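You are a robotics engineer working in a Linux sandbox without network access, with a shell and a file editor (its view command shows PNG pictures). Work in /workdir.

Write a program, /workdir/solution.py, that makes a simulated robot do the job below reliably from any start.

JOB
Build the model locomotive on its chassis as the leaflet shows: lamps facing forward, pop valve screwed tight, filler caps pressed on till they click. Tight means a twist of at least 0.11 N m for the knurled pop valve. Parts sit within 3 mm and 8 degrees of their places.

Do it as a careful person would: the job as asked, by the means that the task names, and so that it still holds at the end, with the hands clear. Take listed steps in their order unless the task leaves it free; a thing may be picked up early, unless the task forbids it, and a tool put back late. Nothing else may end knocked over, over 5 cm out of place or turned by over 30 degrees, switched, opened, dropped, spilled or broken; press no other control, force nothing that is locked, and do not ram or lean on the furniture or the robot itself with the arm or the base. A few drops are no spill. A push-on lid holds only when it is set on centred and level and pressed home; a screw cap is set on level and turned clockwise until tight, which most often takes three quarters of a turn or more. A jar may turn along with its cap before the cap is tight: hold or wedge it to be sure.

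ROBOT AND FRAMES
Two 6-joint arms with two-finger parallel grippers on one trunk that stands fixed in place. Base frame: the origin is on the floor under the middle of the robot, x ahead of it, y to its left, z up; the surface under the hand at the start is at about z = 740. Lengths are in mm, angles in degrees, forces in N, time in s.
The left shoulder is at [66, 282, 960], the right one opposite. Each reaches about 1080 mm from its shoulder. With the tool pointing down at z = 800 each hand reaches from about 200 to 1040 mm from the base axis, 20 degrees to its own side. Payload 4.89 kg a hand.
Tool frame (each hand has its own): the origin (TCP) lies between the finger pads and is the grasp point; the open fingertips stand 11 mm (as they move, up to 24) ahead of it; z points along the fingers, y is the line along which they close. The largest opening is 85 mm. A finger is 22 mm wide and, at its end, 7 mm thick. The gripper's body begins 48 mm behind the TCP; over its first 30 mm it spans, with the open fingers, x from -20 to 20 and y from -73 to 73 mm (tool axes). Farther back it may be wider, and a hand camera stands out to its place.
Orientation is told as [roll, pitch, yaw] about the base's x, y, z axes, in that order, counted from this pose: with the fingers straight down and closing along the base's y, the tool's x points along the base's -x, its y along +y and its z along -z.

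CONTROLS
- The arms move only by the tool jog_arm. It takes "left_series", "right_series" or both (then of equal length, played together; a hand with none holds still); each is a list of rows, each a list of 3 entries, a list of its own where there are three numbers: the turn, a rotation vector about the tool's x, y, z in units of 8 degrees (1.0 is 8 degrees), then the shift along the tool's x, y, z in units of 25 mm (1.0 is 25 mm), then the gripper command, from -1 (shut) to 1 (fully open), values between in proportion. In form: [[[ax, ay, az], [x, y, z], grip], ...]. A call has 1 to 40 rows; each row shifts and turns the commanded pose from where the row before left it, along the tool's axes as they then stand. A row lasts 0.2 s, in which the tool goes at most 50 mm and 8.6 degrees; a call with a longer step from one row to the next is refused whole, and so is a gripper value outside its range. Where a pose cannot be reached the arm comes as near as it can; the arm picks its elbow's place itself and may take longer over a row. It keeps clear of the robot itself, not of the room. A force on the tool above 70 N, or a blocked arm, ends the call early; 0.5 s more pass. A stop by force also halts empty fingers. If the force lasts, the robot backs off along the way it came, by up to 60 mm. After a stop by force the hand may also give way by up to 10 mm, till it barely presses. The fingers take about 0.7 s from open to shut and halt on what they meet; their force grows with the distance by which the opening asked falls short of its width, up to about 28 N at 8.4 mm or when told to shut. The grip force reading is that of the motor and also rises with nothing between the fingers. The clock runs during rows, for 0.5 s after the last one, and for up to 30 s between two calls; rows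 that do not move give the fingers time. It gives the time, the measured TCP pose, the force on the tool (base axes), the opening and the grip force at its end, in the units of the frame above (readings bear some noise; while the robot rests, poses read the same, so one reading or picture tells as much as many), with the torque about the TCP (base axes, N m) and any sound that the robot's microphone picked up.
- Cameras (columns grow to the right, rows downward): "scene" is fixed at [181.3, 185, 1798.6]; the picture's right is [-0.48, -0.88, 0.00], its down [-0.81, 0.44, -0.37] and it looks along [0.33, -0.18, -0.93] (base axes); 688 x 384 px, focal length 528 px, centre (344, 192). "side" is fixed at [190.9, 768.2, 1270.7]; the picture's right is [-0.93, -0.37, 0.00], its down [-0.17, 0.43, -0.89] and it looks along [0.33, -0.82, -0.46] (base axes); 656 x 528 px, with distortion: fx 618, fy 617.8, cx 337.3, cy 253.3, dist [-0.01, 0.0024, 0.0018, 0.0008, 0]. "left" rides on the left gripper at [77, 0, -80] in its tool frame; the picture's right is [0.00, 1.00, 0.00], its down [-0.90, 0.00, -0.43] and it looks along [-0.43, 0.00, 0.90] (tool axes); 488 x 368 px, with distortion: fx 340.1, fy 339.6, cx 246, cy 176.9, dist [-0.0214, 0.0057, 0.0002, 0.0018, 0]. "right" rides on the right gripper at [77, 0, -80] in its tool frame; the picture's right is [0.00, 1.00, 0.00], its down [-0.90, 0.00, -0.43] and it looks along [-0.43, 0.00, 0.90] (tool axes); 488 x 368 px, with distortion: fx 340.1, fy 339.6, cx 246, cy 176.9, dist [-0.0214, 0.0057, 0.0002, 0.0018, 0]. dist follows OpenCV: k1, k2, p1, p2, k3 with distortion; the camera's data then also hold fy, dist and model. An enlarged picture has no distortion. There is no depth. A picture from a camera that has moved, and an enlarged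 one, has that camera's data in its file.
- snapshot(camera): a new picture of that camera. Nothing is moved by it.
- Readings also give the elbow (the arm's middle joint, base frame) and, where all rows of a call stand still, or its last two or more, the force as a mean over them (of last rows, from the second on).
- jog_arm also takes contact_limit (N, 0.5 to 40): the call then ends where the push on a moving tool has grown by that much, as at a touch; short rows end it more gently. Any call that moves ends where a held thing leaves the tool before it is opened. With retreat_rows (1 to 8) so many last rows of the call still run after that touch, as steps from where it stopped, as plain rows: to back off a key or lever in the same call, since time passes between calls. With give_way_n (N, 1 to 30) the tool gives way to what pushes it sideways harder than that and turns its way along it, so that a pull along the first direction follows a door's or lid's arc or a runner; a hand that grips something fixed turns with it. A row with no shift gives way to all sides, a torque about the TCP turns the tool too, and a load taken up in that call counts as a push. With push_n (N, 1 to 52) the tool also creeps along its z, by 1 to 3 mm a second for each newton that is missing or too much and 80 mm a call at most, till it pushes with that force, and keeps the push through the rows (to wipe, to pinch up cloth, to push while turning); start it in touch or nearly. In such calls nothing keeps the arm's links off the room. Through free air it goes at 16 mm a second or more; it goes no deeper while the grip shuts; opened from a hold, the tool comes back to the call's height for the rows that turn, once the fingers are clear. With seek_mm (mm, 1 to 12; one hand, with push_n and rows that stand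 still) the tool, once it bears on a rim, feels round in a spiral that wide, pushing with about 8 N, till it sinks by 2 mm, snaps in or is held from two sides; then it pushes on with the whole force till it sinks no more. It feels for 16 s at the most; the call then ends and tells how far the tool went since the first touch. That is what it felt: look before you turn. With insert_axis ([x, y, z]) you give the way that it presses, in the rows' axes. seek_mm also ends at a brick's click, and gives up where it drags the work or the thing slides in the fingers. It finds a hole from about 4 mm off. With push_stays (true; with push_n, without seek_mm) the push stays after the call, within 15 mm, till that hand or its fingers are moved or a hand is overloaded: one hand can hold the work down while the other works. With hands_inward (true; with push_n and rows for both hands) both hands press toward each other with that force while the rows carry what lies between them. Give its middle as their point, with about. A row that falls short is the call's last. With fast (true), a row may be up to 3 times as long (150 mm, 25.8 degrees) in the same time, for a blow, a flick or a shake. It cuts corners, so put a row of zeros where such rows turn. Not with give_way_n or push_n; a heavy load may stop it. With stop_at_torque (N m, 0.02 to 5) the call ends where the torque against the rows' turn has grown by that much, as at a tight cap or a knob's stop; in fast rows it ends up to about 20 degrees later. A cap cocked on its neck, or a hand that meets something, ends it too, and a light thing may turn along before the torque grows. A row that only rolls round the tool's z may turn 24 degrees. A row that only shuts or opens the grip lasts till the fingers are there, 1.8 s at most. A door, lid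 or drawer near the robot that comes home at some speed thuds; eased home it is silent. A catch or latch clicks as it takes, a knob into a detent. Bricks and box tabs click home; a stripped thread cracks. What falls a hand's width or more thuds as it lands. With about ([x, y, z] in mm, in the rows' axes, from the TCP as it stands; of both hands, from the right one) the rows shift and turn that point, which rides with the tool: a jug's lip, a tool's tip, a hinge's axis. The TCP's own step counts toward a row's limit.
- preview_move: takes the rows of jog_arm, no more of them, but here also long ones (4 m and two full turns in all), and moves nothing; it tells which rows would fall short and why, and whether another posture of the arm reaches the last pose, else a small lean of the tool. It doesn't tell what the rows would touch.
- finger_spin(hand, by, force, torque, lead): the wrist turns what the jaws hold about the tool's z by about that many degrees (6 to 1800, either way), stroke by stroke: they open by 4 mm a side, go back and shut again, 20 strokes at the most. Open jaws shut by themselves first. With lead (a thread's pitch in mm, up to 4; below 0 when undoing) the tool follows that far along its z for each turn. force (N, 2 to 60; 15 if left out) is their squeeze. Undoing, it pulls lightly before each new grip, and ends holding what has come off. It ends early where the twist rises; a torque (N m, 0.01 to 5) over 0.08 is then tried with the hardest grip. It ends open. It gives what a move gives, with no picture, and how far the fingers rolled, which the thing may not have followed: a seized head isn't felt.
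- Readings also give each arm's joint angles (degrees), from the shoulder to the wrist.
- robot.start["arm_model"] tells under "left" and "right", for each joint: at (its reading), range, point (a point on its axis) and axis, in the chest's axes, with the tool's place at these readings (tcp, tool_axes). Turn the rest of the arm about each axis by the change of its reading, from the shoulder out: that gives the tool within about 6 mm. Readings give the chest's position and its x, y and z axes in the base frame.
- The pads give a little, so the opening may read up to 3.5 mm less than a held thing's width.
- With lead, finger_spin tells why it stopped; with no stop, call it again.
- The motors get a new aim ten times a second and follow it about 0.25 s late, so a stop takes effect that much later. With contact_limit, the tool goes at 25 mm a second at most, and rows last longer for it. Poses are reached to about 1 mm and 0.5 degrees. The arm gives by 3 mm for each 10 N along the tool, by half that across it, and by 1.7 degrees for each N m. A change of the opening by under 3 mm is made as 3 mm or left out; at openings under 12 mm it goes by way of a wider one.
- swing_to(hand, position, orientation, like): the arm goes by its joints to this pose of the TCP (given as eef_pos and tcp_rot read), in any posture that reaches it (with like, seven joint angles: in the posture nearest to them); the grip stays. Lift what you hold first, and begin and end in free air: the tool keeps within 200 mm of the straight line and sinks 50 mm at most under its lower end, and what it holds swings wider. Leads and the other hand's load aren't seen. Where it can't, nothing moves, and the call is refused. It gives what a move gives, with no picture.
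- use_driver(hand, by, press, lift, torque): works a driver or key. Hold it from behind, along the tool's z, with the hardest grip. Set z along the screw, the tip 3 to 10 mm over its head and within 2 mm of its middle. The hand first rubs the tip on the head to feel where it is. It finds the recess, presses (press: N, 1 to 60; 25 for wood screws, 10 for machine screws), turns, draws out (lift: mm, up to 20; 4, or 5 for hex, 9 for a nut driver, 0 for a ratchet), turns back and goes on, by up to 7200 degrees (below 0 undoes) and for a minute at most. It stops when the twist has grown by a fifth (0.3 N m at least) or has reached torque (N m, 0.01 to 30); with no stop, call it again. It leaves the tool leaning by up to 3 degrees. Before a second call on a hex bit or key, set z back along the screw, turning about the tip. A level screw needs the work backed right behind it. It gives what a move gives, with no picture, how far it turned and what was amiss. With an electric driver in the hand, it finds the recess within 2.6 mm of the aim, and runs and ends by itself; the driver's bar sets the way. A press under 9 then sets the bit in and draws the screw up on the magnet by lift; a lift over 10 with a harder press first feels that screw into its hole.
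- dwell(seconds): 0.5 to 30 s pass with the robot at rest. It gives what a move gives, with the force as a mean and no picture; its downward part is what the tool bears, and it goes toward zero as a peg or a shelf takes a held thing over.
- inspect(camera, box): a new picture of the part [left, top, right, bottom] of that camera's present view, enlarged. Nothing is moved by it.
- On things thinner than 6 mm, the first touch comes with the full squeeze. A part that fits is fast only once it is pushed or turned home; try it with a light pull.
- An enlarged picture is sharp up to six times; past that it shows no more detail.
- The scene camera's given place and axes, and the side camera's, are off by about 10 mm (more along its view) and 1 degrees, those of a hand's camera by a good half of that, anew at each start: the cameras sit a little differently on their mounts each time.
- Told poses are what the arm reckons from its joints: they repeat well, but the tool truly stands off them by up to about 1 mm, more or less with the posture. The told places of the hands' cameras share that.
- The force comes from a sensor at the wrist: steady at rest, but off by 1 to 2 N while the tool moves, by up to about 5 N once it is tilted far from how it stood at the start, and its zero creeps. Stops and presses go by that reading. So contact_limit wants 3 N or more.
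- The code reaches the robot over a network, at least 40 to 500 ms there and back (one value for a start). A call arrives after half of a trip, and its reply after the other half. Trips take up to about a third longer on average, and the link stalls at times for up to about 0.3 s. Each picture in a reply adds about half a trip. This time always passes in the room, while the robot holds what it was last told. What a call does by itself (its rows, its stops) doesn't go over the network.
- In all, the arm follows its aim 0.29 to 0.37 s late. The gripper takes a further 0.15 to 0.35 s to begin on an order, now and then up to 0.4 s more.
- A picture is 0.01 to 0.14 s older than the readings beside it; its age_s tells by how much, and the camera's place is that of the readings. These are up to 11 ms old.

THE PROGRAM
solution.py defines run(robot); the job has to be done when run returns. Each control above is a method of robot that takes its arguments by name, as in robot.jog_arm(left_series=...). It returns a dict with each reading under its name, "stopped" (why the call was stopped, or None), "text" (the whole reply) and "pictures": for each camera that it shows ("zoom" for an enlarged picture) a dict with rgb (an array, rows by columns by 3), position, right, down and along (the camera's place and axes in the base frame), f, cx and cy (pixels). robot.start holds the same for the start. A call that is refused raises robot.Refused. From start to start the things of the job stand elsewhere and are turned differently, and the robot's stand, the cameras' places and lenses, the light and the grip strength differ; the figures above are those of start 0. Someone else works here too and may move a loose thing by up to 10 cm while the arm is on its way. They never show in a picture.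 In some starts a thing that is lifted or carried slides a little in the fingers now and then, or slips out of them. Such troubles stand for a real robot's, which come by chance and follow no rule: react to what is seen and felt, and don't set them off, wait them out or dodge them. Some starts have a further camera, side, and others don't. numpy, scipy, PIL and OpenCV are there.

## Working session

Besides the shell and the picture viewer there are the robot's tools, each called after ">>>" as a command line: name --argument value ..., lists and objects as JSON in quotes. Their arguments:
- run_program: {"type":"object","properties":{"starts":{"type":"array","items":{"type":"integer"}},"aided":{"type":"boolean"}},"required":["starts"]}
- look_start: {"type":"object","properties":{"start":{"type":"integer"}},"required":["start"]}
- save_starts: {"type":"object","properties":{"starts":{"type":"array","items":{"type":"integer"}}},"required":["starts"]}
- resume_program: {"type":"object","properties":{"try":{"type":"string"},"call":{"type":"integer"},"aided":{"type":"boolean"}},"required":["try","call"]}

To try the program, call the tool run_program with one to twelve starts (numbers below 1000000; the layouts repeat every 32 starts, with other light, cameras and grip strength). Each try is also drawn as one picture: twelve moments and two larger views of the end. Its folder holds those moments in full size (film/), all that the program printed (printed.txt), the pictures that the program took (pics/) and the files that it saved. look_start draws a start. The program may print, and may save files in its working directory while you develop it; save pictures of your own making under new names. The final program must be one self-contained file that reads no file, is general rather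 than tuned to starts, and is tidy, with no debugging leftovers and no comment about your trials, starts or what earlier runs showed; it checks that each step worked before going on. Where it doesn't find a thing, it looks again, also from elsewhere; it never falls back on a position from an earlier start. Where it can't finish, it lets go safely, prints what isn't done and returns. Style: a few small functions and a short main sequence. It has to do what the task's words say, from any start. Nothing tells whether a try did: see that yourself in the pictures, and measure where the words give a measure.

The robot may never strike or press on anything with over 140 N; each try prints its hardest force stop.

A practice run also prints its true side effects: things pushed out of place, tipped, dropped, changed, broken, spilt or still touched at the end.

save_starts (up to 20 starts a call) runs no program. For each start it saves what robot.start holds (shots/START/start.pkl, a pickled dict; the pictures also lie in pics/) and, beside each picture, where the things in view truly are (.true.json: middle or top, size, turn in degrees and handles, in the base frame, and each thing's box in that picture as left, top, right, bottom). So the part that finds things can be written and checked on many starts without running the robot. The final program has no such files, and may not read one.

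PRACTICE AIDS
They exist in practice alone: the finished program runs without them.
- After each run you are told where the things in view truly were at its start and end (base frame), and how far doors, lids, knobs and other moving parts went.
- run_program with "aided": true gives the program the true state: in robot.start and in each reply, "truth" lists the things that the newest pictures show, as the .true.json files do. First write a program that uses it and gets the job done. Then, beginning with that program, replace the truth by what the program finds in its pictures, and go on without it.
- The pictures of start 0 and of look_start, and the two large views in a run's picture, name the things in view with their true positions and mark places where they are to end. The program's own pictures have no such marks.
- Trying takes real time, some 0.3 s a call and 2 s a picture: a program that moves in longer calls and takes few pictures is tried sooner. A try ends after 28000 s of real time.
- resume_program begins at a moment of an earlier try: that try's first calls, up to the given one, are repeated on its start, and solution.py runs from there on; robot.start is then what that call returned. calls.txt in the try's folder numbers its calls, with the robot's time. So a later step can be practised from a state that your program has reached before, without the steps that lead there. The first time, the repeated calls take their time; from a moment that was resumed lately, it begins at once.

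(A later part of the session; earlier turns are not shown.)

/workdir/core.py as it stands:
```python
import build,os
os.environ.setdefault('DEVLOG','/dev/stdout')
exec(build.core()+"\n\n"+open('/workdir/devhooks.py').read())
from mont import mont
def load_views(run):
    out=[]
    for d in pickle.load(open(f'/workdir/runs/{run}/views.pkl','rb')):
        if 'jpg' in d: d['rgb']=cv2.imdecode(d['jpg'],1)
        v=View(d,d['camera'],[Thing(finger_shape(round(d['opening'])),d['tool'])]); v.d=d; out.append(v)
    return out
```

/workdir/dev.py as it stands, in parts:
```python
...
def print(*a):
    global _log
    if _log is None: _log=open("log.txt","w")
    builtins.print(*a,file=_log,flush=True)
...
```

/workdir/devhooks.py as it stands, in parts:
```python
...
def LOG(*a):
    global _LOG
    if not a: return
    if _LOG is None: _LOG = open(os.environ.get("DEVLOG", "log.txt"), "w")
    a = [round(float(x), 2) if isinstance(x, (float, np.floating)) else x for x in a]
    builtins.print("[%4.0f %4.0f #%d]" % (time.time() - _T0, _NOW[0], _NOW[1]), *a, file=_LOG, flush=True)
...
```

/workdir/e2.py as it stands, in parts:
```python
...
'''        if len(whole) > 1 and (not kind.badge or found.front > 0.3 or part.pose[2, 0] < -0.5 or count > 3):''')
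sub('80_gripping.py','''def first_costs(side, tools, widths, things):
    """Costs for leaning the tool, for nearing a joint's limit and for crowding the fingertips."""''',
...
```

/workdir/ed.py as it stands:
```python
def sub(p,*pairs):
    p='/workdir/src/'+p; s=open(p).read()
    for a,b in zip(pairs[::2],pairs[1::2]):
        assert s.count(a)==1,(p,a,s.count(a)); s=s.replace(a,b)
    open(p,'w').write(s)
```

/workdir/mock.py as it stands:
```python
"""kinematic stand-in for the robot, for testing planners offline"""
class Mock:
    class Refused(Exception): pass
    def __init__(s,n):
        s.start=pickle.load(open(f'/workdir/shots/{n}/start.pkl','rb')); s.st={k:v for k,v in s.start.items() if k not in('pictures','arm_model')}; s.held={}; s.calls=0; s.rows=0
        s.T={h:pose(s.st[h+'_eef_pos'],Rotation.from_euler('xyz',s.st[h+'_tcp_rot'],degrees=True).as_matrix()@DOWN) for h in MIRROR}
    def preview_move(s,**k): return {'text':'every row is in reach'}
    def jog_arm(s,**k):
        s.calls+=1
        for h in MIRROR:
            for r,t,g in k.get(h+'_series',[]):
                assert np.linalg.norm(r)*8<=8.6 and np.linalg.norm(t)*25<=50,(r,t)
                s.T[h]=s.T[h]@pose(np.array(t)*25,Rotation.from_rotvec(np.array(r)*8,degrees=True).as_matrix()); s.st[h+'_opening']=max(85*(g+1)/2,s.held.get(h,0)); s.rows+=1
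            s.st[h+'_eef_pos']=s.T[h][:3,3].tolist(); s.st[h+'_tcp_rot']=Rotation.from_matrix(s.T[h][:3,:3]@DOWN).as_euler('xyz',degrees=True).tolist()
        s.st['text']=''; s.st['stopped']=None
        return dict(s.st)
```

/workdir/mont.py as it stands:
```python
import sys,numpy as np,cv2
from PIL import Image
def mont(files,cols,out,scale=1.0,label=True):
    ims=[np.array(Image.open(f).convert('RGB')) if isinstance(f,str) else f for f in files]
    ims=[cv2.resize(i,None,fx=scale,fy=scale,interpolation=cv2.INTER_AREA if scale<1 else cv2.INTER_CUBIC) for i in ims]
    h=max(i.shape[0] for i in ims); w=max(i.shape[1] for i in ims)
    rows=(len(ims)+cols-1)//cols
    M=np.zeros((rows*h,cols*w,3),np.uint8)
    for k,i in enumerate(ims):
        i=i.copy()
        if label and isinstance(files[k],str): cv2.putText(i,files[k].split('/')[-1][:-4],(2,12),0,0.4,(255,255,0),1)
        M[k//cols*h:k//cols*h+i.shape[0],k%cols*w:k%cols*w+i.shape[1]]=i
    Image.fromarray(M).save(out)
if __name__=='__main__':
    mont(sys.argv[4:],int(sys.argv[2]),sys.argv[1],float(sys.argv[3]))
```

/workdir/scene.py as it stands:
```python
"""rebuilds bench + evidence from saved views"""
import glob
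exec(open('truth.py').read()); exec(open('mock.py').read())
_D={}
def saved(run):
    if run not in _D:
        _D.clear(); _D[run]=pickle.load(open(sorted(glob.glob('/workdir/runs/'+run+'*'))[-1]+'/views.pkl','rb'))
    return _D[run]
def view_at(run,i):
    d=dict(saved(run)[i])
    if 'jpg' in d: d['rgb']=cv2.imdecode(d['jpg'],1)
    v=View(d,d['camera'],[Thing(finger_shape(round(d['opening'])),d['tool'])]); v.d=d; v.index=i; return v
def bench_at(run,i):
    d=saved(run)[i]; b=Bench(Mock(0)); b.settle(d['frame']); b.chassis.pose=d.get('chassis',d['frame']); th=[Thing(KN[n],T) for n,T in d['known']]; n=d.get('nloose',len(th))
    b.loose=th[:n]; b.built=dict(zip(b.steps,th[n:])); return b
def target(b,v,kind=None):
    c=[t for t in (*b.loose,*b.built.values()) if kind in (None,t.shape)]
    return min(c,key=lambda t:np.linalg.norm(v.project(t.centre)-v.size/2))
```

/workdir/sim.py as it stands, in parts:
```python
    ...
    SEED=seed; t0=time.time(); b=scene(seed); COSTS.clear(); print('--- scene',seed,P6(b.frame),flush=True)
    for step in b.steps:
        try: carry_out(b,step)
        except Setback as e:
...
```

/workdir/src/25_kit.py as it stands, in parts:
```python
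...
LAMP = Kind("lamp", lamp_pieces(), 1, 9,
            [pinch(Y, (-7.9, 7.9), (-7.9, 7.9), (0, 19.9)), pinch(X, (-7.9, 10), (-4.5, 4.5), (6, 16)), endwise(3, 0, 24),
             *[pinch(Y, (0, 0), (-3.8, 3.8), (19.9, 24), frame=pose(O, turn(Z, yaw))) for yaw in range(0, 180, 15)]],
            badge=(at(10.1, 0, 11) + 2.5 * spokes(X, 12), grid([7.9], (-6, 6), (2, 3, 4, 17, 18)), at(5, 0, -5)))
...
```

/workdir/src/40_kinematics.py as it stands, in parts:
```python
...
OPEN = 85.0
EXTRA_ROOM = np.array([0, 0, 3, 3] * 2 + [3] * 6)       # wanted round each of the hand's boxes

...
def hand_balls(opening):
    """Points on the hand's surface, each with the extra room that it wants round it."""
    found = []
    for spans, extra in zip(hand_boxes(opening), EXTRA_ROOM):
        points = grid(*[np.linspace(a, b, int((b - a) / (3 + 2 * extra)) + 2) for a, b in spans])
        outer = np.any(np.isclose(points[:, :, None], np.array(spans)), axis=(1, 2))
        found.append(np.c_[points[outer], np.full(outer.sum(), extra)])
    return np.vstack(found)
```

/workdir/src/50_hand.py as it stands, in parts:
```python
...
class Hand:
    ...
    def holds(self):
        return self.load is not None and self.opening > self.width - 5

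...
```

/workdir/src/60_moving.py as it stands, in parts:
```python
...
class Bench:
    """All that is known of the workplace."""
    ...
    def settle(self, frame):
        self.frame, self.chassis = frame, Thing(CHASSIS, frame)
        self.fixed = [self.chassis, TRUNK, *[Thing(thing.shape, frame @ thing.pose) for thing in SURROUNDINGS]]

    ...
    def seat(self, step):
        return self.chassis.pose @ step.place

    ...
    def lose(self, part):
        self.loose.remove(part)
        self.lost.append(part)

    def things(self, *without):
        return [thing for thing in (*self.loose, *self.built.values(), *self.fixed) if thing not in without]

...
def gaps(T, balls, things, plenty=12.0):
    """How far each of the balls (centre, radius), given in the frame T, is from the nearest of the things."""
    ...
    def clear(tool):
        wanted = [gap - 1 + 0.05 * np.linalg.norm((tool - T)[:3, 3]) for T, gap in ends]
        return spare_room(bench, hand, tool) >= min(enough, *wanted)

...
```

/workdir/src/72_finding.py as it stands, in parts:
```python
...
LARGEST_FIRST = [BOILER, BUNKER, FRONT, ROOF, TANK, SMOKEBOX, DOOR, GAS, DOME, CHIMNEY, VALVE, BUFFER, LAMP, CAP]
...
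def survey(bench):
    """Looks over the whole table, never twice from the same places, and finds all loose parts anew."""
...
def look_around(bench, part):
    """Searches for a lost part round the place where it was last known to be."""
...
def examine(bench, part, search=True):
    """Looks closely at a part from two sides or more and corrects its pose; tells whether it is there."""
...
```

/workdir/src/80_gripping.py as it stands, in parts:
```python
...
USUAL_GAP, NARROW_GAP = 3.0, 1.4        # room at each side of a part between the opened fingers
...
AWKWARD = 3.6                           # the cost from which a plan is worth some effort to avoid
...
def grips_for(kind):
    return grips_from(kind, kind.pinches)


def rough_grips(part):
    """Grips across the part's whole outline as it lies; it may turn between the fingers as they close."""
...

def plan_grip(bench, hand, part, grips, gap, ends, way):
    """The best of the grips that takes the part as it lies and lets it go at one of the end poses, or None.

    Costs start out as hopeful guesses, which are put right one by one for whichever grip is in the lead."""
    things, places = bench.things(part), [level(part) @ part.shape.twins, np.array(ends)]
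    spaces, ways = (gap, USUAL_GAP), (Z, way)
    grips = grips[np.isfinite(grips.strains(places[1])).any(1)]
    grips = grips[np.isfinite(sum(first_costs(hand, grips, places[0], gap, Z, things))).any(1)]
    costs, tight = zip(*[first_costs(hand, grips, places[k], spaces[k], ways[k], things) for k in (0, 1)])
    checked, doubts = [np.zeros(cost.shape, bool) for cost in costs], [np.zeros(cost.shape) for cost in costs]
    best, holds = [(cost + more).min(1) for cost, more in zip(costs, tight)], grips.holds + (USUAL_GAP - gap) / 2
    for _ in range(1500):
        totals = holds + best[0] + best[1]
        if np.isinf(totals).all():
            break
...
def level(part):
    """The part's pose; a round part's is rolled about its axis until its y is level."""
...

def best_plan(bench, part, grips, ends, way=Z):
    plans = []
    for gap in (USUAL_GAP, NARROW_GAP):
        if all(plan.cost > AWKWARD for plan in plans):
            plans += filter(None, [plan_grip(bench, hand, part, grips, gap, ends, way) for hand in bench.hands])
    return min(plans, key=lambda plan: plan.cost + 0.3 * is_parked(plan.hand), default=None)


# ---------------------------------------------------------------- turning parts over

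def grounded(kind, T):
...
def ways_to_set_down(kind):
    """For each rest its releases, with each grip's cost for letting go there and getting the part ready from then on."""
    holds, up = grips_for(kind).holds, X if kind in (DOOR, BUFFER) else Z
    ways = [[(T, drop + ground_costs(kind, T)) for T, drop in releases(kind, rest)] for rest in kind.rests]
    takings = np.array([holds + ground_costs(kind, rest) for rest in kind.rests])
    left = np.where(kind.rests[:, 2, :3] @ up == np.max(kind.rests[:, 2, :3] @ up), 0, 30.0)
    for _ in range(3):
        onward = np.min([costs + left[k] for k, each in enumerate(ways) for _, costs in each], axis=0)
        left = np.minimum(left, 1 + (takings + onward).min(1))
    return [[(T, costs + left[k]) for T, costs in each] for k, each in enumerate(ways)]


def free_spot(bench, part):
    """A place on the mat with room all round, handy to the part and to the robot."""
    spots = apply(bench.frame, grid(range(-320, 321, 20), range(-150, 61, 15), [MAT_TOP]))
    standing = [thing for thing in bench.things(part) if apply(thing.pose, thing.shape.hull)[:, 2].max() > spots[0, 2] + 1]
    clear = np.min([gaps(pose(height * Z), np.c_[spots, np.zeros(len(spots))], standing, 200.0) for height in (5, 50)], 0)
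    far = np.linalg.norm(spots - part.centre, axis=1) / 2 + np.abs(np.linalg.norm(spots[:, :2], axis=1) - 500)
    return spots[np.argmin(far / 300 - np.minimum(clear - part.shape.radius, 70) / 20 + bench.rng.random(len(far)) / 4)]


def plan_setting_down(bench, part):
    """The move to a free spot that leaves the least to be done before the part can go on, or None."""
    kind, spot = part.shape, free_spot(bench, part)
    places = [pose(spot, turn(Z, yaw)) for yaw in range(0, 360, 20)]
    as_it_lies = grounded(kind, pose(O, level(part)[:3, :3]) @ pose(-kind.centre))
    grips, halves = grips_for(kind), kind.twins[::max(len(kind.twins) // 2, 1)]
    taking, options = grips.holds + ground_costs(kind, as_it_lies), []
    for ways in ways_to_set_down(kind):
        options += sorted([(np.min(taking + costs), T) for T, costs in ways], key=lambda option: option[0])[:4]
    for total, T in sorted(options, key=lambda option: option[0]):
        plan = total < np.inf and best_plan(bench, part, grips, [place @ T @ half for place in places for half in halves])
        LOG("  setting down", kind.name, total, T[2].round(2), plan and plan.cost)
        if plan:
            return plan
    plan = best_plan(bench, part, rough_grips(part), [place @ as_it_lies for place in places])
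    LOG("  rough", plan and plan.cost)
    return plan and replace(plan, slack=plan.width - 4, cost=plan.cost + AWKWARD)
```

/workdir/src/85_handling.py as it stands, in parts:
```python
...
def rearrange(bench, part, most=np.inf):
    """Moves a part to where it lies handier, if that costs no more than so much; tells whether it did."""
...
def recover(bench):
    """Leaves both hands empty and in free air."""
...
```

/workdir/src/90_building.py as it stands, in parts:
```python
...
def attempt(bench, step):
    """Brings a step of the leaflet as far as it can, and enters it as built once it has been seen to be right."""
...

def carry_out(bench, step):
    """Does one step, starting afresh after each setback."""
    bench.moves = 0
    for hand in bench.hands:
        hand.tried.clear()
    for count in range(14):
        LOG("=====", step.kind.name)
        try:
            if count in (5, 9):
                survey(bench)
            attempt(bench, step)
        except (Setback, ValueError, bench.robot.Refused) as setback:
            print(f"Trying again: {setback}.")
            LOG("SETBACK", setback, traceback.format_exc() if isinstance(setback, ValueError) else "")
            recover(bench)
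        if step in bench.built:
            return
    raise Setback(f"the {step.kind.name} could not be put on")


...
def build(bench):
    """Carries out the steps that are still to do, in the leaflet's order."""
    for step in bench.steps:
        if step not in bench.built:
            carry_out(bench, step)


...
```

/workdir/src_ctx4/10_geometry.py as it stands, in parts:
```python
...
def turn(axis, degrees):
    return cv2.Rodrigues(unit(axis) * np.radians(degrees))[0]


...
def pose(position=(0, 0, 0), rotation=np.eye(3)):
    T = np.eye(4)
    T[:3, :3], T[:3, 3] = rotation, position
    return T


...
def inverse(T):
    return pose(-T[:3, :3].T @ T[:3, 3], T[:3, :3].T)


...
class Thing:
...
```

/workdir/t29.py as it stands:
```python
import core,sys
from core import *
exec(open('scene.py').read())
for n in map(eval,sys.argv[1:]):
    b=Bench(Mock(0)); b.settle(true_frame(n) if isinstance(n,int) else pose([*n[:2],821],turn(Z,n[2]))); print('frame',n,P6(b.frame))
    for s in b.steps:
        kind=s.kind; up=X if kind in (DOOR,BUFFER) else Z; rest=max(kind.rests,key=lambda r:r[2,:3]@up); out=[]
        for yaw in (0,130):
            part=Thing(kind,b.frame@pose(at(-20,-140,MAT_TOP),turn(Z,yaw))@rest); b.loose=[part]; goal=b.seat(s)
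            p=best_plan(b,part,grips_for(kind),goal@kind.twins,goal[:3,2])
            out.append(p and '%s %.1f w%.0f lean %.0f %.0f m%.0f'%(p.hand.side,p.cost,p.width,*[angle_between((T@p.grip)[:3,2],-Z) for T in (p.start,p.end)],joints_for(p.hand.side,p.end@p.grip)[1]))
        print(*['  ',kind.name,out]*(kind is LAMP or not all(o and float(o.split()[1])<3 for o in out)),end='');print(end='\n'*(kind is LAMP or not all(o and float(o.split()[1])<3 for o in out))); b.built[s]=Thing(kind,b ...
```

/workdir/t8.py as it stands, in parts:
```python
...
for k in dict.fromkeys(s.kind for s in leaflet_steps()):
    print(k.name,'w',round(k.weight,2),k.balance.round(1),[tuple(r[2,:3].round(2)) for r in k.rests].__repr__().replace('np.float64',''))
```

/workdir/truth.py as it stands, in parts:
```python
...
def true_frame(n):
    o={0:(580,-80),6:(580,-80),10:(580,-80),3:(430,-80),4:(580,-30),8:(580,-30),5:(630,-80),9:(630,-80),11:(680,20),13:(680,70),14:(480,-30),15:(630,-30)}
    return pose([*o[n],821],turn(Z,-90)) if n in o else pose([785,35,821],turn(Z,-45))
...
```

```bash
cd /workdir; export OMP_NUM_THREADS=1 OPENBLAS_NUM_THREADS=1; cat > t31.py <<'E'
import core,sys
from core import *
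exec(open('scene.py').read())
b=Bench(Mock(0)); b.settle(true_frame(1))
for s in b.steps[:16]: b.built[s]=Thing(s.kind,b.seat(s))
s=b.steps[16]; goal=b.seat(s); g=grips_for(LAMP); things=b.things()
tools=goal@g.tools
for lean,w in ((0.174,17.9),(0.087,17.9),(.259,17.9)):
  print('lean',lean)
  for i in np.flatnonzero((np.abs(g.widths-w)<.1)&(np.abs(g.tools[:,1,2]-lean)<.01)&(g.tools[:,2,2]<0)&(g.tools[:,0,1]<0)):
    out=[]
    for op in (w,w+3,w+6):
        B=hand_balls(round(op)); G=np.array([gaps(tools[i],B,[t]) for t in things]); k,j=np.unravel_index(G.argmin(),G.shape)
        out.append('%5.1f %s %s'%(G.min(),getattr(things[k].shape,'name','fixed')[:8],B[j].round()))
    if G.min()>-5 or lean>.2 and G.min()>-10: print(' ',g.tools[i,:3,3].round(1),'hold %.1f'%g.holds[i],*out,sep='|')
E
python3 t31.py | cut -c1-200
```

```text
lean 0.174
 |[ 1.   7.4 38.2]|hold 3.2| -0.9 smokebox [ 20.   9. -19.   3.]|  0.3 dome [ 20.  69. -56.   3.]|  0.3 dome [ 20.  69. -56.   3.]
 |[ 1.   7.7 36.7]|hold 2.7| -1.1 dome [ 20.  69. -56.   3.]| -1.1 dome [ 20.  69. -56.   3.]| -1.1 dome [ 20.  69. -56.   3.]
 |[ 1.   7.9 35.2]|hold 2.6| -0.9 smokebox [ 20.   9. -27.   3.]| -0.4 dome [ 20.  58. -56.   3.]| -0.4 dome [ 20.  60. -56.   3.]
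 |[ 1.   8.3 33.2]|hold 2.4| -0.9 smokebox [ 20.   9. -27.   3.]|  0.3 dome [ 12.  58. -56.   3.]|  0.3 dome [ 12.  60. -56.   3.]
 |[ 1.   8.6 31.3]|hold 2.3| -0.9 smokebox [ 20.   9. -27.   3.]|  0.1 smokebox [ 20.  10. -19.   3.]|  0.2 smokebox [ 20.  12. -19.   3.]
 |[ 1.   9.1 28.8]|hold 2.3| -0.9 smokebox [ 20.   9. -27.   3.]| -0.7 dome [ 20.  69. -64.   3.]| -0.7 dome [ 20.  69. -64.   3.]
 |[ 1.   9.5 26.4]|hold 2.3| -0.9 smokebox [ 20.   9. -36.   3.]| -0.7 dome [ 12.  69. -64.   3.]| -0.7 dome [ 12.  69. -64.   3.]
 |[ 1.  10.  23.4]|hold 2.3| -1.6 fixed [11. 14. 24.  0.]| -1.5 fixed [11. 13. 24.  0.]| -1.4 fixed [11. 12. 24.  0.]
 |[ 1.  10.7 19.5]|hold 2.3| -2.0 fixed [11. 14. 24.  0.]| -1.9 fixed [11. 13. 24.  0.]| -1.8 fixed [11. 12. 24.  0.]
 |[ 1.   4.4 37.7]|hold 2.5| -0.9 smokebox [ 20.   9. -27.   3.]| -0.5 dome [ 20.  69. -56.   3.]| -0.5 dome [ 20.  69. -56.   3.]
 |[ 1.   4.7 36.2]|hold 2.2| -1.4 chimney [ 20.  26. -73.   3.]| -1.4 chimney [ 20.  26. -73.   3.]| -1.4 chimney [ 20.  26. -73.   3.]
 |[ 1.   5.  34.7]|hold 1.9| -1.1 smokebox [ 20.  16. -19.   3.]| -1.0 dome [ 12.  69. -56.   3.]| -1.0 dome [ 12.  69. -56.   3.]
 |[ 1.   5.3 32.7]|hold 1.8| -1.9 smokebox [ 20.  16. -19.   3.]| -1.8 smokebox [ 20.  10. -19.   3.]| -1.8 smokebox [ 20.  12. -19.   3.]
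 |[ 1.   5.7 30.8]|hold 1.7| -2.7 smokebox [ 20.  16. -19.   3.]| -2.6 smokebox [ 20.  18. -19.   3.]| -2.6 smokebox [ 20.  12. -19.   3.]
 |[ 1.   6.1 28.3]|hold 1.7| -3.5 smokebox [ 20.  16. -19.   3.]| -3.5 smokebox [ 20.  18. -19.   3.]| -3.5 smokebox [ 20.  12. -19.   3.]
 |[ 1.   6.5 25.8]|hold 1.7| -3.5 smokebox [ 20.  16. -19.   3.]| -3.5 smokebox [ 20.  18. -19.   3.]| -3.5 smokebox [ 20.  12. -19.   3.]
 |[ 1.   7.1 22.9]|hold 1.7| -3.6 smokebox [ 20.  16. -19.   3.]| -3.6 smokebox [ 20.  18. -19.   3.]| -3.6 smokebox [ 20.  12. -19.   3.]
 |[ 1.   7.7 18.9]|hold 1.7| -3.7 smokebox [ 20.  16. -19.   3.]| -3.7 smokebox [ 20.  18. -19.   3.]| -3.7 smokebox [ 20.  12. -19.   3.]
 |[ 1.   1.2 38.6]|hold 2.7| -2.3 chimney [ 20.  34. -73.   3.]| -2.3 chimney [ 20.  34. -73.   3.]| -2.3 chimney [ 20.  34. -73.   3.]
 |[ 1.   1.5 37.1]|hold 2.1| -2.6 chimney [ 20.  34. -73.   3.]| -2.6 chimney [ 20.  34. -73.   3.]| -2.6 chimney [ 20.  34. -73.   3.]
 |[ 1.   1.8 35.7]|hold 1.8| -3.2 smokebox [ 20.  16. -19.   3.]| -3.2 smokebox [ 20.  18. -19.   3.]| -3.1 smokebox [ 20.  12. -19.   3.]
 |[ 1.   2.  34.2]|hold 1.7| -3.8 smokebox [ 20.  16. -19.   3.]| -3.8 smokebox [ 20.  18. -19.   3.]| -3.7 smokebox [ 20.  12. -19.   3.]
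 |[ 1.   2.4 32.2]|hold 1.5| -4.6 smokebox [ 20.  16. -19.   3.]| -4.6 smokebox [ 20.  18. -19.   3.]| -4.5 smokebox [ 20.  19. -19.   3.]
 |[ 1.  -1.7 38.1]|hold 2.4| -4.5 chimney [ 20.  34. -73.   3.]| -4.5 chimney [ 20.  34. -73.   3.]| -4.5 chimney [ 20.  34. -73.   3.]
lean 0.087
 |[ 1.   9.4 37.1]|hold 2.9| -0.9 smokebox [ 20.   9. -19.   3.]|  0.6 smokebox [ 20.  10. -28.   3.]|  1.4 dome [ 20.  60. -50.   3.]
 |[ 1.   9.5 35.6]|hold 2.6| -0.9 smokebox [ 20.   9. -19.   3.]|  0.6 smokebox [ 20.  10. -28.   3.]|  1.0 dome [ 20.  69. -56.   3.]
 |[ 1.   9.7 34.1]|hold 2.5| -0.9 smokebox [ 20.   9. -19.   3.]| -0.5 dome [ 20.  69. -56.   3.]| -0.5 dome [ 20.  69. -56.   3.]
 |[ 1.   9.8 32.1]|hold 2.4| -0.9 smokebox [ 20.   9. -19.   3.]|  0.4 dome [ 20.  58. -56.   3.]|  0.4 dome [ 20.  60. -56.   3.]
 |[ 1.  10.  30.1]|hold 2.3| -0.9 smokebox [ 20.   9. -19.   3.]|  0.6 smokebox [ 20.  10. -36.   3.]|  2.1 smokebox [ 12.  12. -36.   3.]
 |[ 1.  10.2 27.6]|hold 2.3| -0.9 smokebox [ 20.   9. -27.   3.]|  0.6 smokebox [ 20.  10. -36.   3.]|  1.4 dome [ 20.  69. -64.   3.]
 |[ 1.  10.5 25.1]|hold 2.3| -0.9 smokebox [ 20.   9. -27.   3.]| -0.9 dome [ 20.  69. -64.   3.]| -0.9 dome [ 20.  69. -64.   3.]
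 |[ 1.  10.7 22.1]|hold 2.3| -1.7 fixed [ 6. 14. 24.  0.]| -1.7 fixed [ 8. 13. 24.  0.]| -1.7 fixed [ 8. 12. 24.  0.]
 |[ 1.  11.1 18.2]|hold 2.3| -2.7 fixed [11. 14. 24.  0.]| -2.6 fixed [11. 13. 24.  0.]| -2.4 fixed [11. 14. 24.  0.]
 |[ 1.   6.4 38.3]|hold 3.0| -0.9 smokebox [ 20.   9. -19.   3.]|  0.2 dome [ 20.  58. -50.   3.]|  0.2 dome [ 20.  60. -50.   3.]
 |[ 1.   6.5 36.8]|hold 2.4| -0.9 smokebox [ 20.   9. -19.   3.]|  0.6 smokebox [ 12.  10. -28.   3.]|  1.7 dome [ 20.  60. -50.   3.]
 |[ 1.   6.6 35.3]|hold 2.1| -0.9 smokebox [ 20.   9. -19.   3.]|  0.4 dome [ 20.  69. -56.   3.]|  0.4 dome [ 20.  69. -56.   3.]
 |[ 1.   6.8 33.8]|hold 1.8| -1.1 dome [ 20.  69. -56.   3.]| -1.1 dome [ 20.  69. -56.   3.]| -1.1 dome [ 20.  69. -56.   3.]
 |[ 1.   6.9 31.8]|hold 1.7| -0.9 smokebox [ 20.   9. -27.   3.]|  0.6 smokebox [ 20.  10. -36.   3.]|  0.7 dome [ 20.  60. -56.   3.]
 |[ 1.   7.1 29.9]|hold 1.7| -0.9 smokebox [ 20.   9. -27.   3.]|  0.3 smokebox [ 20.  10. -19.   3.]|  0.4 smokebox [ 20.  12. -19.   3.]
 |[ 1.   7.3 27.4]|hold 1.7| -0.9 smokebox [ 20.   9. -27.   3.]| -0.7 smokebox [ 20.  10. -19.   3.]| -0.6 smokebox [ 20.  12. -19.   3.]
 |[ 1.   7.6 24.9]|hold 1.7| -0.9 smokebox [ 20.   9. -27.   3.]| -0.9 smokebox [ 20.  10. -19.   3.]| -0.9 smokebox [ 20.  12. -19.   3.]
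 |[ 1.   7.8 21.9]|hold 1.7| -1.7 fixed [ 3. 14. 24.  0.]| -1.6 fixed [ 6. 13. 24.  0.]| -1.7 fixed [ 6. 12. 24.  0.]
 |[ 1.   8.2 17.9]|hold 1.7| -2.9 fixed [11. 14. 24.  0.]| -2.8 fixed [11. 13. 24.  0.]| -2.7 fixed [11. 14. 24.  0.]
 |[ 1.   3.5 38.1]|hold 2.6| -0.9 smokebox [ 20.   9. -19.   3.]| -0.2 dome [ 12.  58. -50.   3.]| -0.2 dome [ 12.  60. -50.   3.]
 |[ 1.   3.6 36.6]|hold 2.1| -0.9 smokebox [ 20.   9. -19.   3.]|  0.6 smokebox [ 20.  10. -36.   3.]|  1.2 smokebox [ 20.  12. -19.   3.]
 |[ 1.   3.7 35.1]|hold 1.8| -0.9 smokebox [ 20.   9. -27.   3.]| -0.3 dome [ 20.  69. -56.   3.]| -0.3 dome [ 20.  69. -56.   3.]
 |[ 1.   3.9 33.6]|hold 1.6| -1.0 dome [ 20.  69. -56.   3.]| -1.0 dome [ 20.  69. -56.   3.]| -1.0 dome [ 20.  69. -56.   3.]
 |[ 1.   4.  31.6]|hold 1.4| -1.3 smokebox [ 20.  16. -19.   3.]| -1.3 smokebox [ 20.  10. -19.   3.]| -1.2 smokebox [ 20.  12. -19.   3.]
 |[ 1.   4.2 29.6]|hold 1.3| -2.3 smokebox [ 20.  16. -19.   3.]| -2.2 smokebox [ 20.  10. -19.   3.]| -2.2 smokebox [ 20.  12. -19.   3.]
 |[ 1.   4.4 27.1]|hold 1.3| -3.5 smokebox [ 20.  16. -19.   3.]| -3.4 smokebox [ 20.  18. -19.   3.]| -3.4 smokebox [ 20.  12. -19.   3.]
 |[ 1.   4.7 24.6]|hold 1.3| -3.8 smokebox [ 20.  16. -19.   3.]| -3.8 smokebox [ 20.  18. -19.   3.]| -3.8 smokebox [ 20.  19. -19.   3.]
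 |[ 1.   4.9 21.6]|hold 1.3| -4.2 smokebox [ 20.  16. -19.   3.]| -4.1 smokebox [ 20.  18. -19.   3.]| -4.1 smokebox [ 20.  19. -19.   3.]
 |[ 1.   5.3 17.6]|hold 1.3| -4.6 smokebox [ 20.  16. -19.   3.]| -4.6 smokebox [ 20.  18. -19.   3.]| -4.6 smokebox [ 20.  19. -19.   3.]
 |[ 1.   0.6 37.8]|hold 2.3| -0.9 smokebox [ 20.   9. -19.   3.]| -0.5 smokebox [ 20.  10. -19.   3.]| -0.4 smokebox [ 20.  12. -19.   3.]
 |[ 1.   0.7 36.3]|hold 1.9| -1.5 smokebox [ 20.  16. -19.   3.]| -1.4 smokebox [ 20.  10. -19.   3.]| -1.4 smokebox [ 20.  12. -19.   3.]
 |[ 1.   0.8 34.8]|hold 1.6| -2.2 smokebox [ 20.  16. -19.   3.]| -2.1 smokebox [ 20.  10. -19.   3.]| -2.1 smokebox [ 20.  12. -19.   3.]
 |[ 1.   1.  33.3]|hold 1.4| -2.9 smokebox [ 20.  16. -19.   3.]| -2.9 smokebox [ 20.  18. -19.   3.]| -2.8 smokebox [ 20.  12. -19.   3.]
 |[ 1.   1.1 31.3]|hold 1.3| -3.9 smokebox [ 20.  16. -19.   3.]| -3.8 smokebox [ 20.  18. -19.   3.]| -3.8 smokebox [ 20.  19. -19.   3.]
 |[ 1.   1.3 29.3]|hold 1.2| -4.8 smokebox [ 20.  16. -19.   3.]| -4.8 smokebox [ 20.  18. -19.   3.]| -4.7 smokebox [ 20.  19. -19.   3.]
 |[ 1.  -2.3 37.6]|hold 2.2| -2.4 smokebox [ 20.  16. -19.   3.]| -2.4 smokebox [ 20.  18. -19.   3.]| -2.2 smokebox [ 20.  12. -19.   3.]
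 |[ 1.  -2.2 36.1]|hold 1.7| -3.6 smokebox [ 20.  16. -19.   3.]| -3.5 smokebox [ 20.  18. -19.   3.]| -3.4 smokebox [ 20.  12. -19.   3.]
 |[ 1.  -2.1 34.6]|hold 1.5| -4.8 smokebox [ 20.  16. -19.   3.]| -4.7 smokebox [ 20.  18. -19.   3.]| -4.6 smokebox [ 20.  19. -19.   3.]
 |[ 1.  -5.2 37.3]|hold 2.4| -4.6 smokebox [ 15.  17. -13.   3.]| -4.5 smokebox [ 15.  18. -14.   3.]| -4.4 smokebox [ 15.  14. -14.   3.]
lean 0.259
 |[ 1.   5.6 37.6]|hold 2.8| -3.0 chimney [ 20.  26. -73.   3.]| -3.0 chimney [ 20.  26. -73.   3.]| -3.0 chimney [ 20.  26. -73.   3.]
 |[ 1.   6.  36.2]|hold 2.6| -3.9 chimney [ 20.  34. -73.   3.]| -3.9 chimney [ 20.  34. -73.   3.]| -3.9 chimney [ 20.  34. -73.   3.]
 |[ 1.   6.5 34.2]|hold 2.5| -3.3 chimney [ 20.  26. -81.   3.]| -3.3 chimney [ 20.  26. -81.   3.]| -3.3 chimney [ 20.  26. -81.   3.]
 |[ 1.   7.1 32.3]|hold 2.4| -4.7 chimney [ 20.  34. -81.   3.]| -4.7 chimney [ 20.  34. -81.   3.]| -4.7 chimney [ 20.  34. -81.   3.]
 |[ 1.   7.7 29.9]|hold 2.3| -3.3 chimney [ 20.  26. -81.   3.]| -3.3 chimney [ 20.  26. -81.   3.]| -3.3 chimney [ 20.  26. -81.   3.]
 |[ 1.   8.4 27.5]|hold 2.3| -3.5 chimney [ 20.  34. -81.   3.]| -3.5 chimney [ 20.  34. -81.   3.]| -3.5 chimney [ 20.  34. -81.   3.]
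 |[ 1.   9.1 24.6]|hold 2.3| -4.6 chimney [ 20.  34. -90.   3.]| -4.6 chimney [ 20.  34. -90.   3.]| -4.6 chimney [ 20.  34. -90.   3.]
 |[ 1.  10.2 20.7]|hold 2.3| -3.7 chimney [ 20.  34. -90.   3.]| -3.7 chimney [ 20.  34. -90.   3.]| -3.7 chimney [ 20.  34. -90.   3.]
 |[ 1.  11.5 15.9]|hold 2.3| -5.3 chimney [ 21.  30. -98.   3.]| -5.3 chimney [ 21.  30. -98.   3.]| -5.3 chimney [ 21.  30. -98.   3.]
 |[ 1.  13.  10.1]|hold 2.3| -5.2 chimney [  30.   38. -107.    3.]| -5.2 chimney [  30.   38. -107.    3.]| -5.2 chimney [  30.   38. -107.    3.]
 |[ 1.   2.3 38.3]|hold 2.7| -3.6 chimney [ 20.  26. -73.   3.]| -3.6 chimney [ 20.  26. -73.   3.]| -3.6 chimney [ 20.  26. -73.   3.]
 |[ 1.   2.7 36.8]|hold 2.3| -4.0 smokebox [ 20.  16. -19.   3.]| -3.9 smokebox [ 20.  18. -19.   3.]| -3.9 smokebox [ 20.  19. -19.   3.]
 |[ 1.   3.  35.4]|hold 2.0| -5.3 chimney [ 20.  34. -73.   3.]| -5.3 chimney [ 20.  34. -73.   3.]| -5.3 chimney [ 20.  34. -73.   3.]
 |[ 1.   3.6 33.4]|hold 1.8| -5.1 smokebox [ 20.  16. -19.   3.]| -5.1 smokebox [ 20.  18. -19.   3.]| -5.0 smokebox [ 20.  19. -19.   3.]
 |[ 1.   4.1 31.5]|hold 1.7| -5.7 smokebox [ 20.  16. -19.   3.]| -5.7 smokebox [ 20.  18. -19.   3.]| -5.7 smokebox [ 20.  19. -19.   3.]
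 |[ 1.   4.7 29.1]|hold 1.7| -6.3 smokebox [ 20.  16. -19.   3.]| -6.3 smokebox [ 20.  18. -19.   3.]| -6.3 smokebox [ 20.  19. -19.   3.]
 |[ 1.   5.4 26.7]|hold 1.7| -6.1 smokebox [ 20.  16. -19.   3.]| -6.1 smokebox [ 20.  18. -19.   3.]| -6.1 smokebox [ 20.  19. -19.   3.]
 |[ 1.   6.2 23.8]|hold 1.7| -5.9 smokebox [ 20.  16. -19.   3.]| -5.9 smokebox [ 20.  18. -19.   3.]| -5.9 smokebox [ 20.  19. -19.   3.]
 |[ 1.   7.2 19.9]|hold 1.7| -6.2 smokebox [ 20.  16. -27.   3.]| -6.2 smokebox [ 20.  18. -28.   3.]| -6.2 smokebox [ 20.  19. -28.   3.]
 |[ 1.   8.5 15.1]|hold 1.7| -6.5 fixed [11. 16. 24.  0.]| -6.8 fixed [11. 18. 24.  0.]| -6.7 fixed [11. 17. 24.  0.]
 |[ 1.  10.   9.3]|hold 1.7| -6.5 fixed [11. 16. 18.  0.]| -6.9 fixed [11. 18. 18.  0.]| -6.9 fixed [11. 17. 18.  0.]
 |[ 1.  -1.1 38.9]|hold 2.7| -5.4 smokebox [ 20.  16. -19.   3.]| -5.3 smokebox [ 20.  18. -19.   3.]| -5.2 smokebox [ 20.  19. -19.   3.]
 |[ 1.  -0.7 37.5]|hold 2.2| -6.4 smokebox [ 20.  16. -19.   3.]| -6.3 smokebox [ 20.  18. -19.   3.]| -6.2 smokebox [ 20.  19. -19.   3.]
 |[ 1.  -0.3 36. ]|hold 1.9| -6.9 smokebox [ 20.  16. -19.   3.]| -6.9 smokebox [ 20.  18. -19.   3.]| -6.8 smokebox [ 20.  19. -19.   3.]
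 |[ 1.   0.1 34.6]|hold 1.7| -7.4 smokebox [ 20.  16. -19.   3.]| -7.3 smokebox [ 20.  18. -19.   3.]| -7.3 smokebox [ 20.  19. -19.   3.]
 |[ 1.   0.6 32.6]|hold 1.5| -8.0 smokebox [ 20.  23. -19.   3.]| -8.0 smokebox [ 20.  18. -19.   3.]| -7.9 smokebox [ 20.  19. -19.   3.]
 |[ 1.   1.1 30.7]|hold 1.4| -8.7 smokebox [ 20.  23. -19.   3.]| -8.6 smokebox [ 20.  18. -19.   3.]| -8.6 smokebox [ 20.  19. -19.   3.]
 |[ 1.   1.8 28.3]|hold 1.3| -9.3 smokebox [ 20.  23. -19.   3.]| -9.3 smokebox [ 20.  18. -19.   3.]| -9.4 smokebox [ 20.  19. -19.   3.]
 |[ 1.   2.4 25.9]|hold 1.3| -9.2 smokebox [ 20.  23. -19.   3.]| -9.2 smokebox [ 20.  18. -19.   3.]| -9.2 smokebox [ 20.  19. -19.   3.]
 |[ 1.   3.2 23. ]|hold 1.3| -9.0 smokebox [ 20.  23. -19.   3.]| -9.0 smokebox [ 20.  18. -19.   3.]| -9.0 smokebox [ 20.  19. -19.   3.]
 |[ 1.   4.2 19.1]|hold 1.3| -9.3 smokebox [ 20.  23. -27.   3.]| -9.3 smokebox [ 20.  18. -28.   3.]| -9.3 smokebox [ 20.  19. -28.   3.]
 |[ 1.   5.5 14.3]|hold 1.3| -8.9 smokebox [ 20.  23. -27.   3.]| -9.0 smokebox [ 20.  18. -28.   3.]| -9.0 smokebox [ 20.  19. -28.   3.]
 |[1.  7.1 8.5]|hold 1.3| -9.1 smokebox [ 20.  23. -36.   3.]| -9.1 smokebox [ 20.  18. -36.   3.]| -9.2 fixed [11. 20. 21.  0.]
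 |[ 1.  -4.1 38.1]|hold 2.4| -7.9 chimney [ 20.  31. -56.   3.]| -7.6 smokebox [ 20.  18. -19.   3.]| -7.5 smokebox [ 20.  19. -19.   3.]
 |[ 1.  -3.7 36.7]|hold 1.9| -8.7 smokebox [ 20.  23. -19.   3.]| -8.6 smokebox [ 20.  18. -19.   3.]| -8.5 smokebox [ 20.  19. -19.   3.]
 |[ 1.  -3.3 35.2]|hold 1.6| -9.7 smokebox [ 20.  23. -19.   3.]| -9.6 smokebox [ 20.  25. -19.   3.]| -9.5 smokebox [ 20.  19. -19.   3.]
 |[ 1.  -7.1 37.3]|hold 2.3|-10.8 chimney [ 20.  31. -56.   3.]| -9.9 smokebox [ 20.  25. -19.   3.]| -9.8 smokebox [ 20.  19. -19.   3.]
```

```bash
cd /workdir; export OMP_NUM_THREADS=1 OPENBLAS_NUM_THREADS=1; python3 - <<'E'
from ed import sub
sub('40_kinematics.py','np.array([0, 0, 3, 3] * 2 + [3] * 6)       #','np.array([0, 0, 1, 1] * 2 + [1.2, 1.2] + [3] * 4)       #','int((b - a) / (3 + 2 * extra)) + 2','int((b - a) / (8 if extra else 3)) + 2')
sub('80_gripping.py',
'''    """For each rest its releases, with each grip's cost for letting go there and getting the part ready from then on."""''',
'''    """For each rest: the cost of getting the part ready from there, and its releases with each grip's cost for them."""''',
'''    return [[(T, costs + left[k]) for T, costs in each] for k, each in enumerate(ways)]
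''','''    return list(zip(left, ways))
''',
'''    """The move to a free spot that leaves the least to be done before the part can go on, or None."""
''','''    """A move to a free spot that turns the part readier to go on, or else leaves it lying as it does, or None."""
''',
'''    places = [pose(spot, turn(Z, yaw)) for yaw in range(0, 360, 20)]
''','''    places = [pose(spot, turn(Z, yaw)) for yaw in bench.rng.permutation(18) * 20]
''',
'''    for ways in ways_to_set_down(kind):
        options += sorted([(np.min(taking + costs), T) for T, costs in ways], key=lambda option: option[0])[:4]
    for total, T in sorted(options, key=lambda option: option[0]):
        plan = total < np.inf and best_plan(bench, part, grips, [place @ T @ half for place in places for half in halves])
        LOG("  setting down", kind.name, total, T[2].round(2), plan and plan.cost)
        if plan:
            return plan
    plan = best_plan(bench, part, rough_grips(part), [place @ as_it_lies for place in places])
    LOG("  rough", plan and plan.cost)
    return plan and replace(plan, slack=plan.width - 4, cost=plan.cost + AWKWARD)''',
'''    now = (kind.rests[:, None] @ kind.twins @ inverse(as_it_lies))[..., 2, 2].max(1).argmax()
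    for left, ways in ways_to_set_down(kind):
        if left < ways_to_set_down(kind)[now][0] - 0.5:
            options += sorted([(left + np.min(taking + costs), T) for T, costs in ways], key=lambda option: option[0])[:4]
    for total, T in sorted(options, key=lambda option: option[0])[:8]:
        plan = total < np.inf and best_plan(bench, part, grips, [place @ T @ half for place in places for half in halves])
        LOG("  setting down", kind.name, total, T[2].round(2), plan and plan.cost)
        if plan and plan.cost < total + 2:
            return plan
    ends = [place @ as_it_lies @ half for place in places[:3] for half in halves]
    plan = best_plan(bench, part, grips, ends)
    LOG("  as it lies", plan and plan.cost)
    if not plan:
        plan = best_plan(bench, part, rough_grips(part), ends)
        LOG("  rough", plan and plan.cost)
        return plan and replace(plan, slack=plan.width - 4, cost=plan.cost + AWKWARD)
    return plan''')
E
python3 t29.py 1 3 > o1.txt & (DEVLOG=/tmp/sim1.log timeout 500 python3 sim.py 11 1 > o2.txt 2>&1); wait; cat o1.txt; uniq -c o2.txt
```

```text
frame 1 [785.  35. 821.   0.   0. -45.]
   lamp ['right 3.6 w18 lean 10 10 m15', 'right 3.6 w18 lean 10 10 m15']
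   lamp ['right 1.5 w18 lean 15 15 m52', 'right 1.5 w18 lean 15 15 m20']
frame 3 [430. -80. 821.   0.   0. -90.]
   lamp ['right 2.3 w18 lean 5 5 m34', 'right 1.5 w18 lean 15 15 m42']
   lamp ['right 1.7 w18 lean 15 15 m11', 'right 1.7 w18 lean 15 15 m11']
      1 --- scene 11 [785.  35. 821.   0.   0. -45.]
      1 FAILED the filler cap could not be put on (array([203.73,  54.68, -64.07, -42.89, -82.39, -42.89]), array([1., 0., 0.]))
      1    181s grasps 39 costly [('filler cap', 3.7, 0), ('filler cap', 6.9, 0), ('filler cap', 7.1, 0), ('filler cap', 6.5, 0), ('filler cap', 8.5, 0), ('filler cap', 5.5, 0), ('filler cap', 7.3, 0), ('filler cap', 7.5, 0), ('filler cap', 3.7, 0), ('filler cap', 5.2, 0), ('filler cap', 7.8, 0), ('filler cap', 4.1, 0), ('smokebox door', 5.1, 0), ('lamp', 4.3, 0), ('lamp', 4.0, 0), ('lamp', 3.7, 0)]
      1 --- scene 1 [580. -30. 821.   0.   0. -90.]
```

```bash
cd /workdir; sed 's/np.float64//g' /tmp/sim1.log | grep -v "weight\|gripped\|====\|touch\|place?" | cut -c1-130 > /tmp/x; sed -n 3,32p /tmp/x; echo ...; tail -12 /tmp/x
```

```text
[   6    0 #58]   setting down filler cap 8.79 [ 1.    0.    0.   10.93] 3.7
[   6    0 #58]   plan right cost 3.7 w 16.0 grip [-17.52   0.    -8.54] leans [(11.0), (45.0)]
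[   8    0 #79]   setting down filler cap 8.79 [ 1.    0.    0.   10.93] 2.75
[   8    0 #79]   plan right cost 2.75 w 16.0 grip [19.14  0.   -6.  ] leans [(34.0), (15.0)]
[  10    0 #99]   setting down filler cap 4.95 [-0.34  0.    0.94  2.71] None
[  10    0 #99]   setting down filler cap 4.95 [0.34 0.   0.94 2.71] None
[  11    0 #99]   setting down filler cap 5.63 [0. 0. 1. 6.] None
[  11    0 #99]   setting down filler cap 6.37 [0. 0. 1. 3.] None
[  11    0 #99]   as it lies 3.15
[  11    0 #99]   plan right cost 3.15 w 16.0 grip [-21.11   0.    -0.4 ] leans [(30.0), (30.0)]
[  12    0 #119]   setting down filler cap 4.95 [-0.34  0.    0.94  2.71] None
[  13    0 #119]   setting down filler cap 4.95 [0.34 0.   0.94 2.71] None
[  13    0 #119]   setting down filler cap 5.63 [0. 0. 1. 6.] None
[  13    0 #119]   setting down filler cap 6.37 [0. 0. 1. 3.] None
[  14    0 #119]   as it lies 3.17
[  14    0 #119]   plan right cost 3.17 w 16.0 grip [21.11  0.   -0.4 ] leans [(30.0), (30.0)]
[  15    0 #140]   setting down filler cap 4.95 [-0.34  0.    0.94  2.71] None
[  16    0 #140]   setting down filler cap 4.95 [0.34 0.   0.94 2.71] None
[  16    0 #140]   setting down filler cap 5.63 [0. 0. 1. 6.] None
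[  16    0 #140]   setting down filler cap 6.37 [0. 0. 1. 3.] None
[  17    0 #140]   as it lies None
[  20    0 #140]   rough 3.28
[  20    0 #140]   plan right cost 6.88 w 18.99 grip [-22.84  -2.68   0.61] leans [(15.0), (15.0)]
[  22    0 #160]   setting down filler cap 4.95 [-0.34  0.    0.94  2.71] None
[  22    0 #160]   setting down filler cap 4.95 [0.34 0.   0.94 2.71] None
[  22    0 #160]   setting down filler cap 5.63 [0. 0. 1. 6.] None
[  23    0 #160]   setting down filler cap 6.37 [0. 0. 1. 3.] None
[  23    0 #160]   as it lies None
[  26    0 #160]   rough 3.53
[  26    0 #160]   plan right cost 7.13 w 14.08 grip [-22.95  -6.11   6.91] leans [(30.0), (15.0)]
...
[ 467    0 #1497]   setting down lamp 8.3 [-1.   0.   0.  16.1] None
[ 468    0 #1497]   as it lies None
[ 478    0 #1497]   rough None
[ 479    0 #1501]   setting down lamp 3.42 [0.   0.34 0.94 2.7 ] None
[ 480    0 #1501]   setting down lamp 3.64 [0. 0. 1. 0.] None
[ 481    0 #1501]   setting down lamp 3.78 [0. 0. 1. 3.] None
[ 481    0 #1501]   setting down lamp 4.33 [0. 0. 1. 6.] None
[ 482    0 #1501]   setting down lamp 8.0 [-1.   0.   0.  13.1] None
[ 483    0 #1501]   setting down lamp 8.01 [ 0.94  0.34  0.   10.13] None
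[ 484    0 #1501]   setting down lamp 8.1 [-1.   0.   0.  10.1] None
[ 485    0 #1501]   setting down lamp 8.3 [-1.   0.   0.  16.1] None
[ 486    0 #1501]   as it lies None
```

```bash
cd /workdir; export OMP_NUM_THREADS=1 OPENBLAS_NUM_THREADS=1; python3 - <<'E'
from ed import sub
sub('80_gripping.py',
'''def plan_grip(bench, hand, part, grips, gap, ends, way):''','''def plan_grip(hand, part, grips, gap, ends, way, things):''',
'''    things, places = bench.things(part), [level(part) @ part.shape.twins, np.array(ends)]
    spaces, ways = (gap, USUAL_GAP), (Z, way)
''','''    places, spaces, ways = [level(part) @ part.shape.twins, np.array(ends)], (gap, USUAL_GAP), (Z, way)
''',
'''def best_plan(bench, part, grips, ends, way=Z):
    plans = []
''','''def best_plan(bench, part, grips, ends, way=Z, foreseen=()):
    plans, things = [], [*bench.things(part), *foreseen]
''',
'''[plan_grip(bench, hand, part, grips, gap, ends, way) for hand in bench.hands]''','''[plan_grip(hand, part, grips, gap, ends, way, things) for hand in bench.hands]''',
'''    far = np.linalg.norm(spots - part.centre, axis=1) / 2 + np.abs(np.linalg.norm(spots[:, :2], axis=1) - 500)
    return spots[np.argmin(far / 300 - np.minimum(clear - part.shape.radius, 70) / 20 + bench.rng.random(len(far)) / 4)]
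''','''    far = np.linalg.norm(spots - part.centre, axis=1) / 600 + ((np.linalg.norm(spots[:, :2], axis=1) - 540) / 280) ** 4
    crowded = 60 / np.clip(clear - part.shape.radius, 1, 90)
    return spots[np.argmin(far + crowded + bench.rng.random(len(far)) / 4)]
''',
'''# ---------------------------------------------------------------- turning parts over
''','''def will_be_shut_in(bench, part):
    """Whether the model will be in the way of taking the part when its turn comes."""
    last = max(k for k, step in enumerate(bench.steps) if step.kind is part.shape)
    model = [Thing(step.kind, bench.seat(step)) for step in bench.steps[:last]]
    now, later = (best_plan(bench, part, grips_for(part.shape), [level(part)], Z, foreseen) for foreseen in ([], model))
    LOG(*["  shut in?", part.shape.name, now and now.cost, later and later.cost] * (not later or not now or later.cost > now.cost + 0.3))
    return now and (not later or later.cost > now.cost + 1.2)


# ---------------------------------------------------------------- turning parts over
''')
sub('90_building.py',
'''def carry_out(bench, step):
''','''def safely(bench, action, *arguments):
    """Runs an action; after a setback it leaves the hands empty and clear."""
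    try:
        action(bench, *arguments)
    except (Setback, ValueError, bench.robot.Refused) as setback:
        print(f"Setback: {setback}.")
        LOG("SETBACK", setback, traceback.format_exc() if isinstance(setback, ValueError) else "")
        recover(bench)


def fetch_out(bench, part):
    if not (examine(bench, part) and (not rearrange(bench, part) or examine(bench, part))):
        bench.lose(part)


def lay_out(bench):
    """Finds all the parts, and moves those into the open that the growing model would shut in."""
    for _ in range(3):
        if any(map(bench.missing, LARGEST_FIRST)):
            survey(bench)
    for _ in range(3):
        shut_in = [part for part in bench.loose if will_be_shut_in(bench, part)]
        for part in shut_in:
            safely(bench, fetch_out, part)
        while bench.lost:
            look_around(bench, bench.lost.pop())
        if not shut_in:
            break


def carry_out(bench, step):
''',
'''        try:
            if count in (5, 9):
                survey(bench)
            attempt(bench, step)
        except (Setback, ValueError, bench.robot.Refused) as setback:
            print(f"Trying again: {setback}.")
            LOG("SETBACK", setback, traceback.format_exc() if isinstance(setback, ValueError) else "")
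            recover(bench)
''','''        if count in (5, 9):
            safely(bench, survey)
        safely(bench, attempt, step)
''',
'''        for _ in range(3):
            if any(map(bench.missing, LARGEST_FIRST)):
                survey(bench)
        build(bench)
        check''','''        lay_out(bench)
        build(bench)
        check''')
s=open('/workdir/sim.py').read()
s=s.replace("    for step in b.steps:\n        try: carry","    lay_out(b)\n    for step in b.steps:\n        try: carry")
open('/workdir/sim.py','w').write(s)
E
rm /tmp/noway*; (DEVLOG=/tmp/sim0.log timeout 560 python3 sim.py 1 2 3 4 5 > o1.txt 2>&1 &  DEVLOG=/tmp/sim1.log timeout 560 python3 sim.py 11 13 14 15 16 > o2.txt 2>&1; wait); uniq -c o1.txt; uniq -c o2.txt; grep -h "shut in" /tmp/sim?.log | cut -c14-80 | head -40
```

```text
      1 --- scene 1 [580. -30. 821.   0.   0. -90.]
      1 Traceback (most recent call last):
      1   File "/workdir/sim.py", line 82, in <module>
      1     lay_out(b)
      1     ~~~~~~~^^^
      1   File "<string>", line 2038, in lay_out
      1   File "<string>", line 1636, in will_be_shut_in
      1 TypeError: can't multiply sequence by non-int of type 'numpy.bool'
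      1 --- scene 11 [785.  35. 821.   0.   0. -45.]
      1 Traceback (most recent call last):
      1   File "/workdir/sim.py", line 82, in <module>
      1     lay_out(b)
      1     ~~~~~~~^^^
      1   File "<string>", line 2038, in lay_out
      1   File "<string>", line 1636, in will_be_shut_in
      1 TypeError: can't multiply sequence by non-int of type 'numpy.bool'
```

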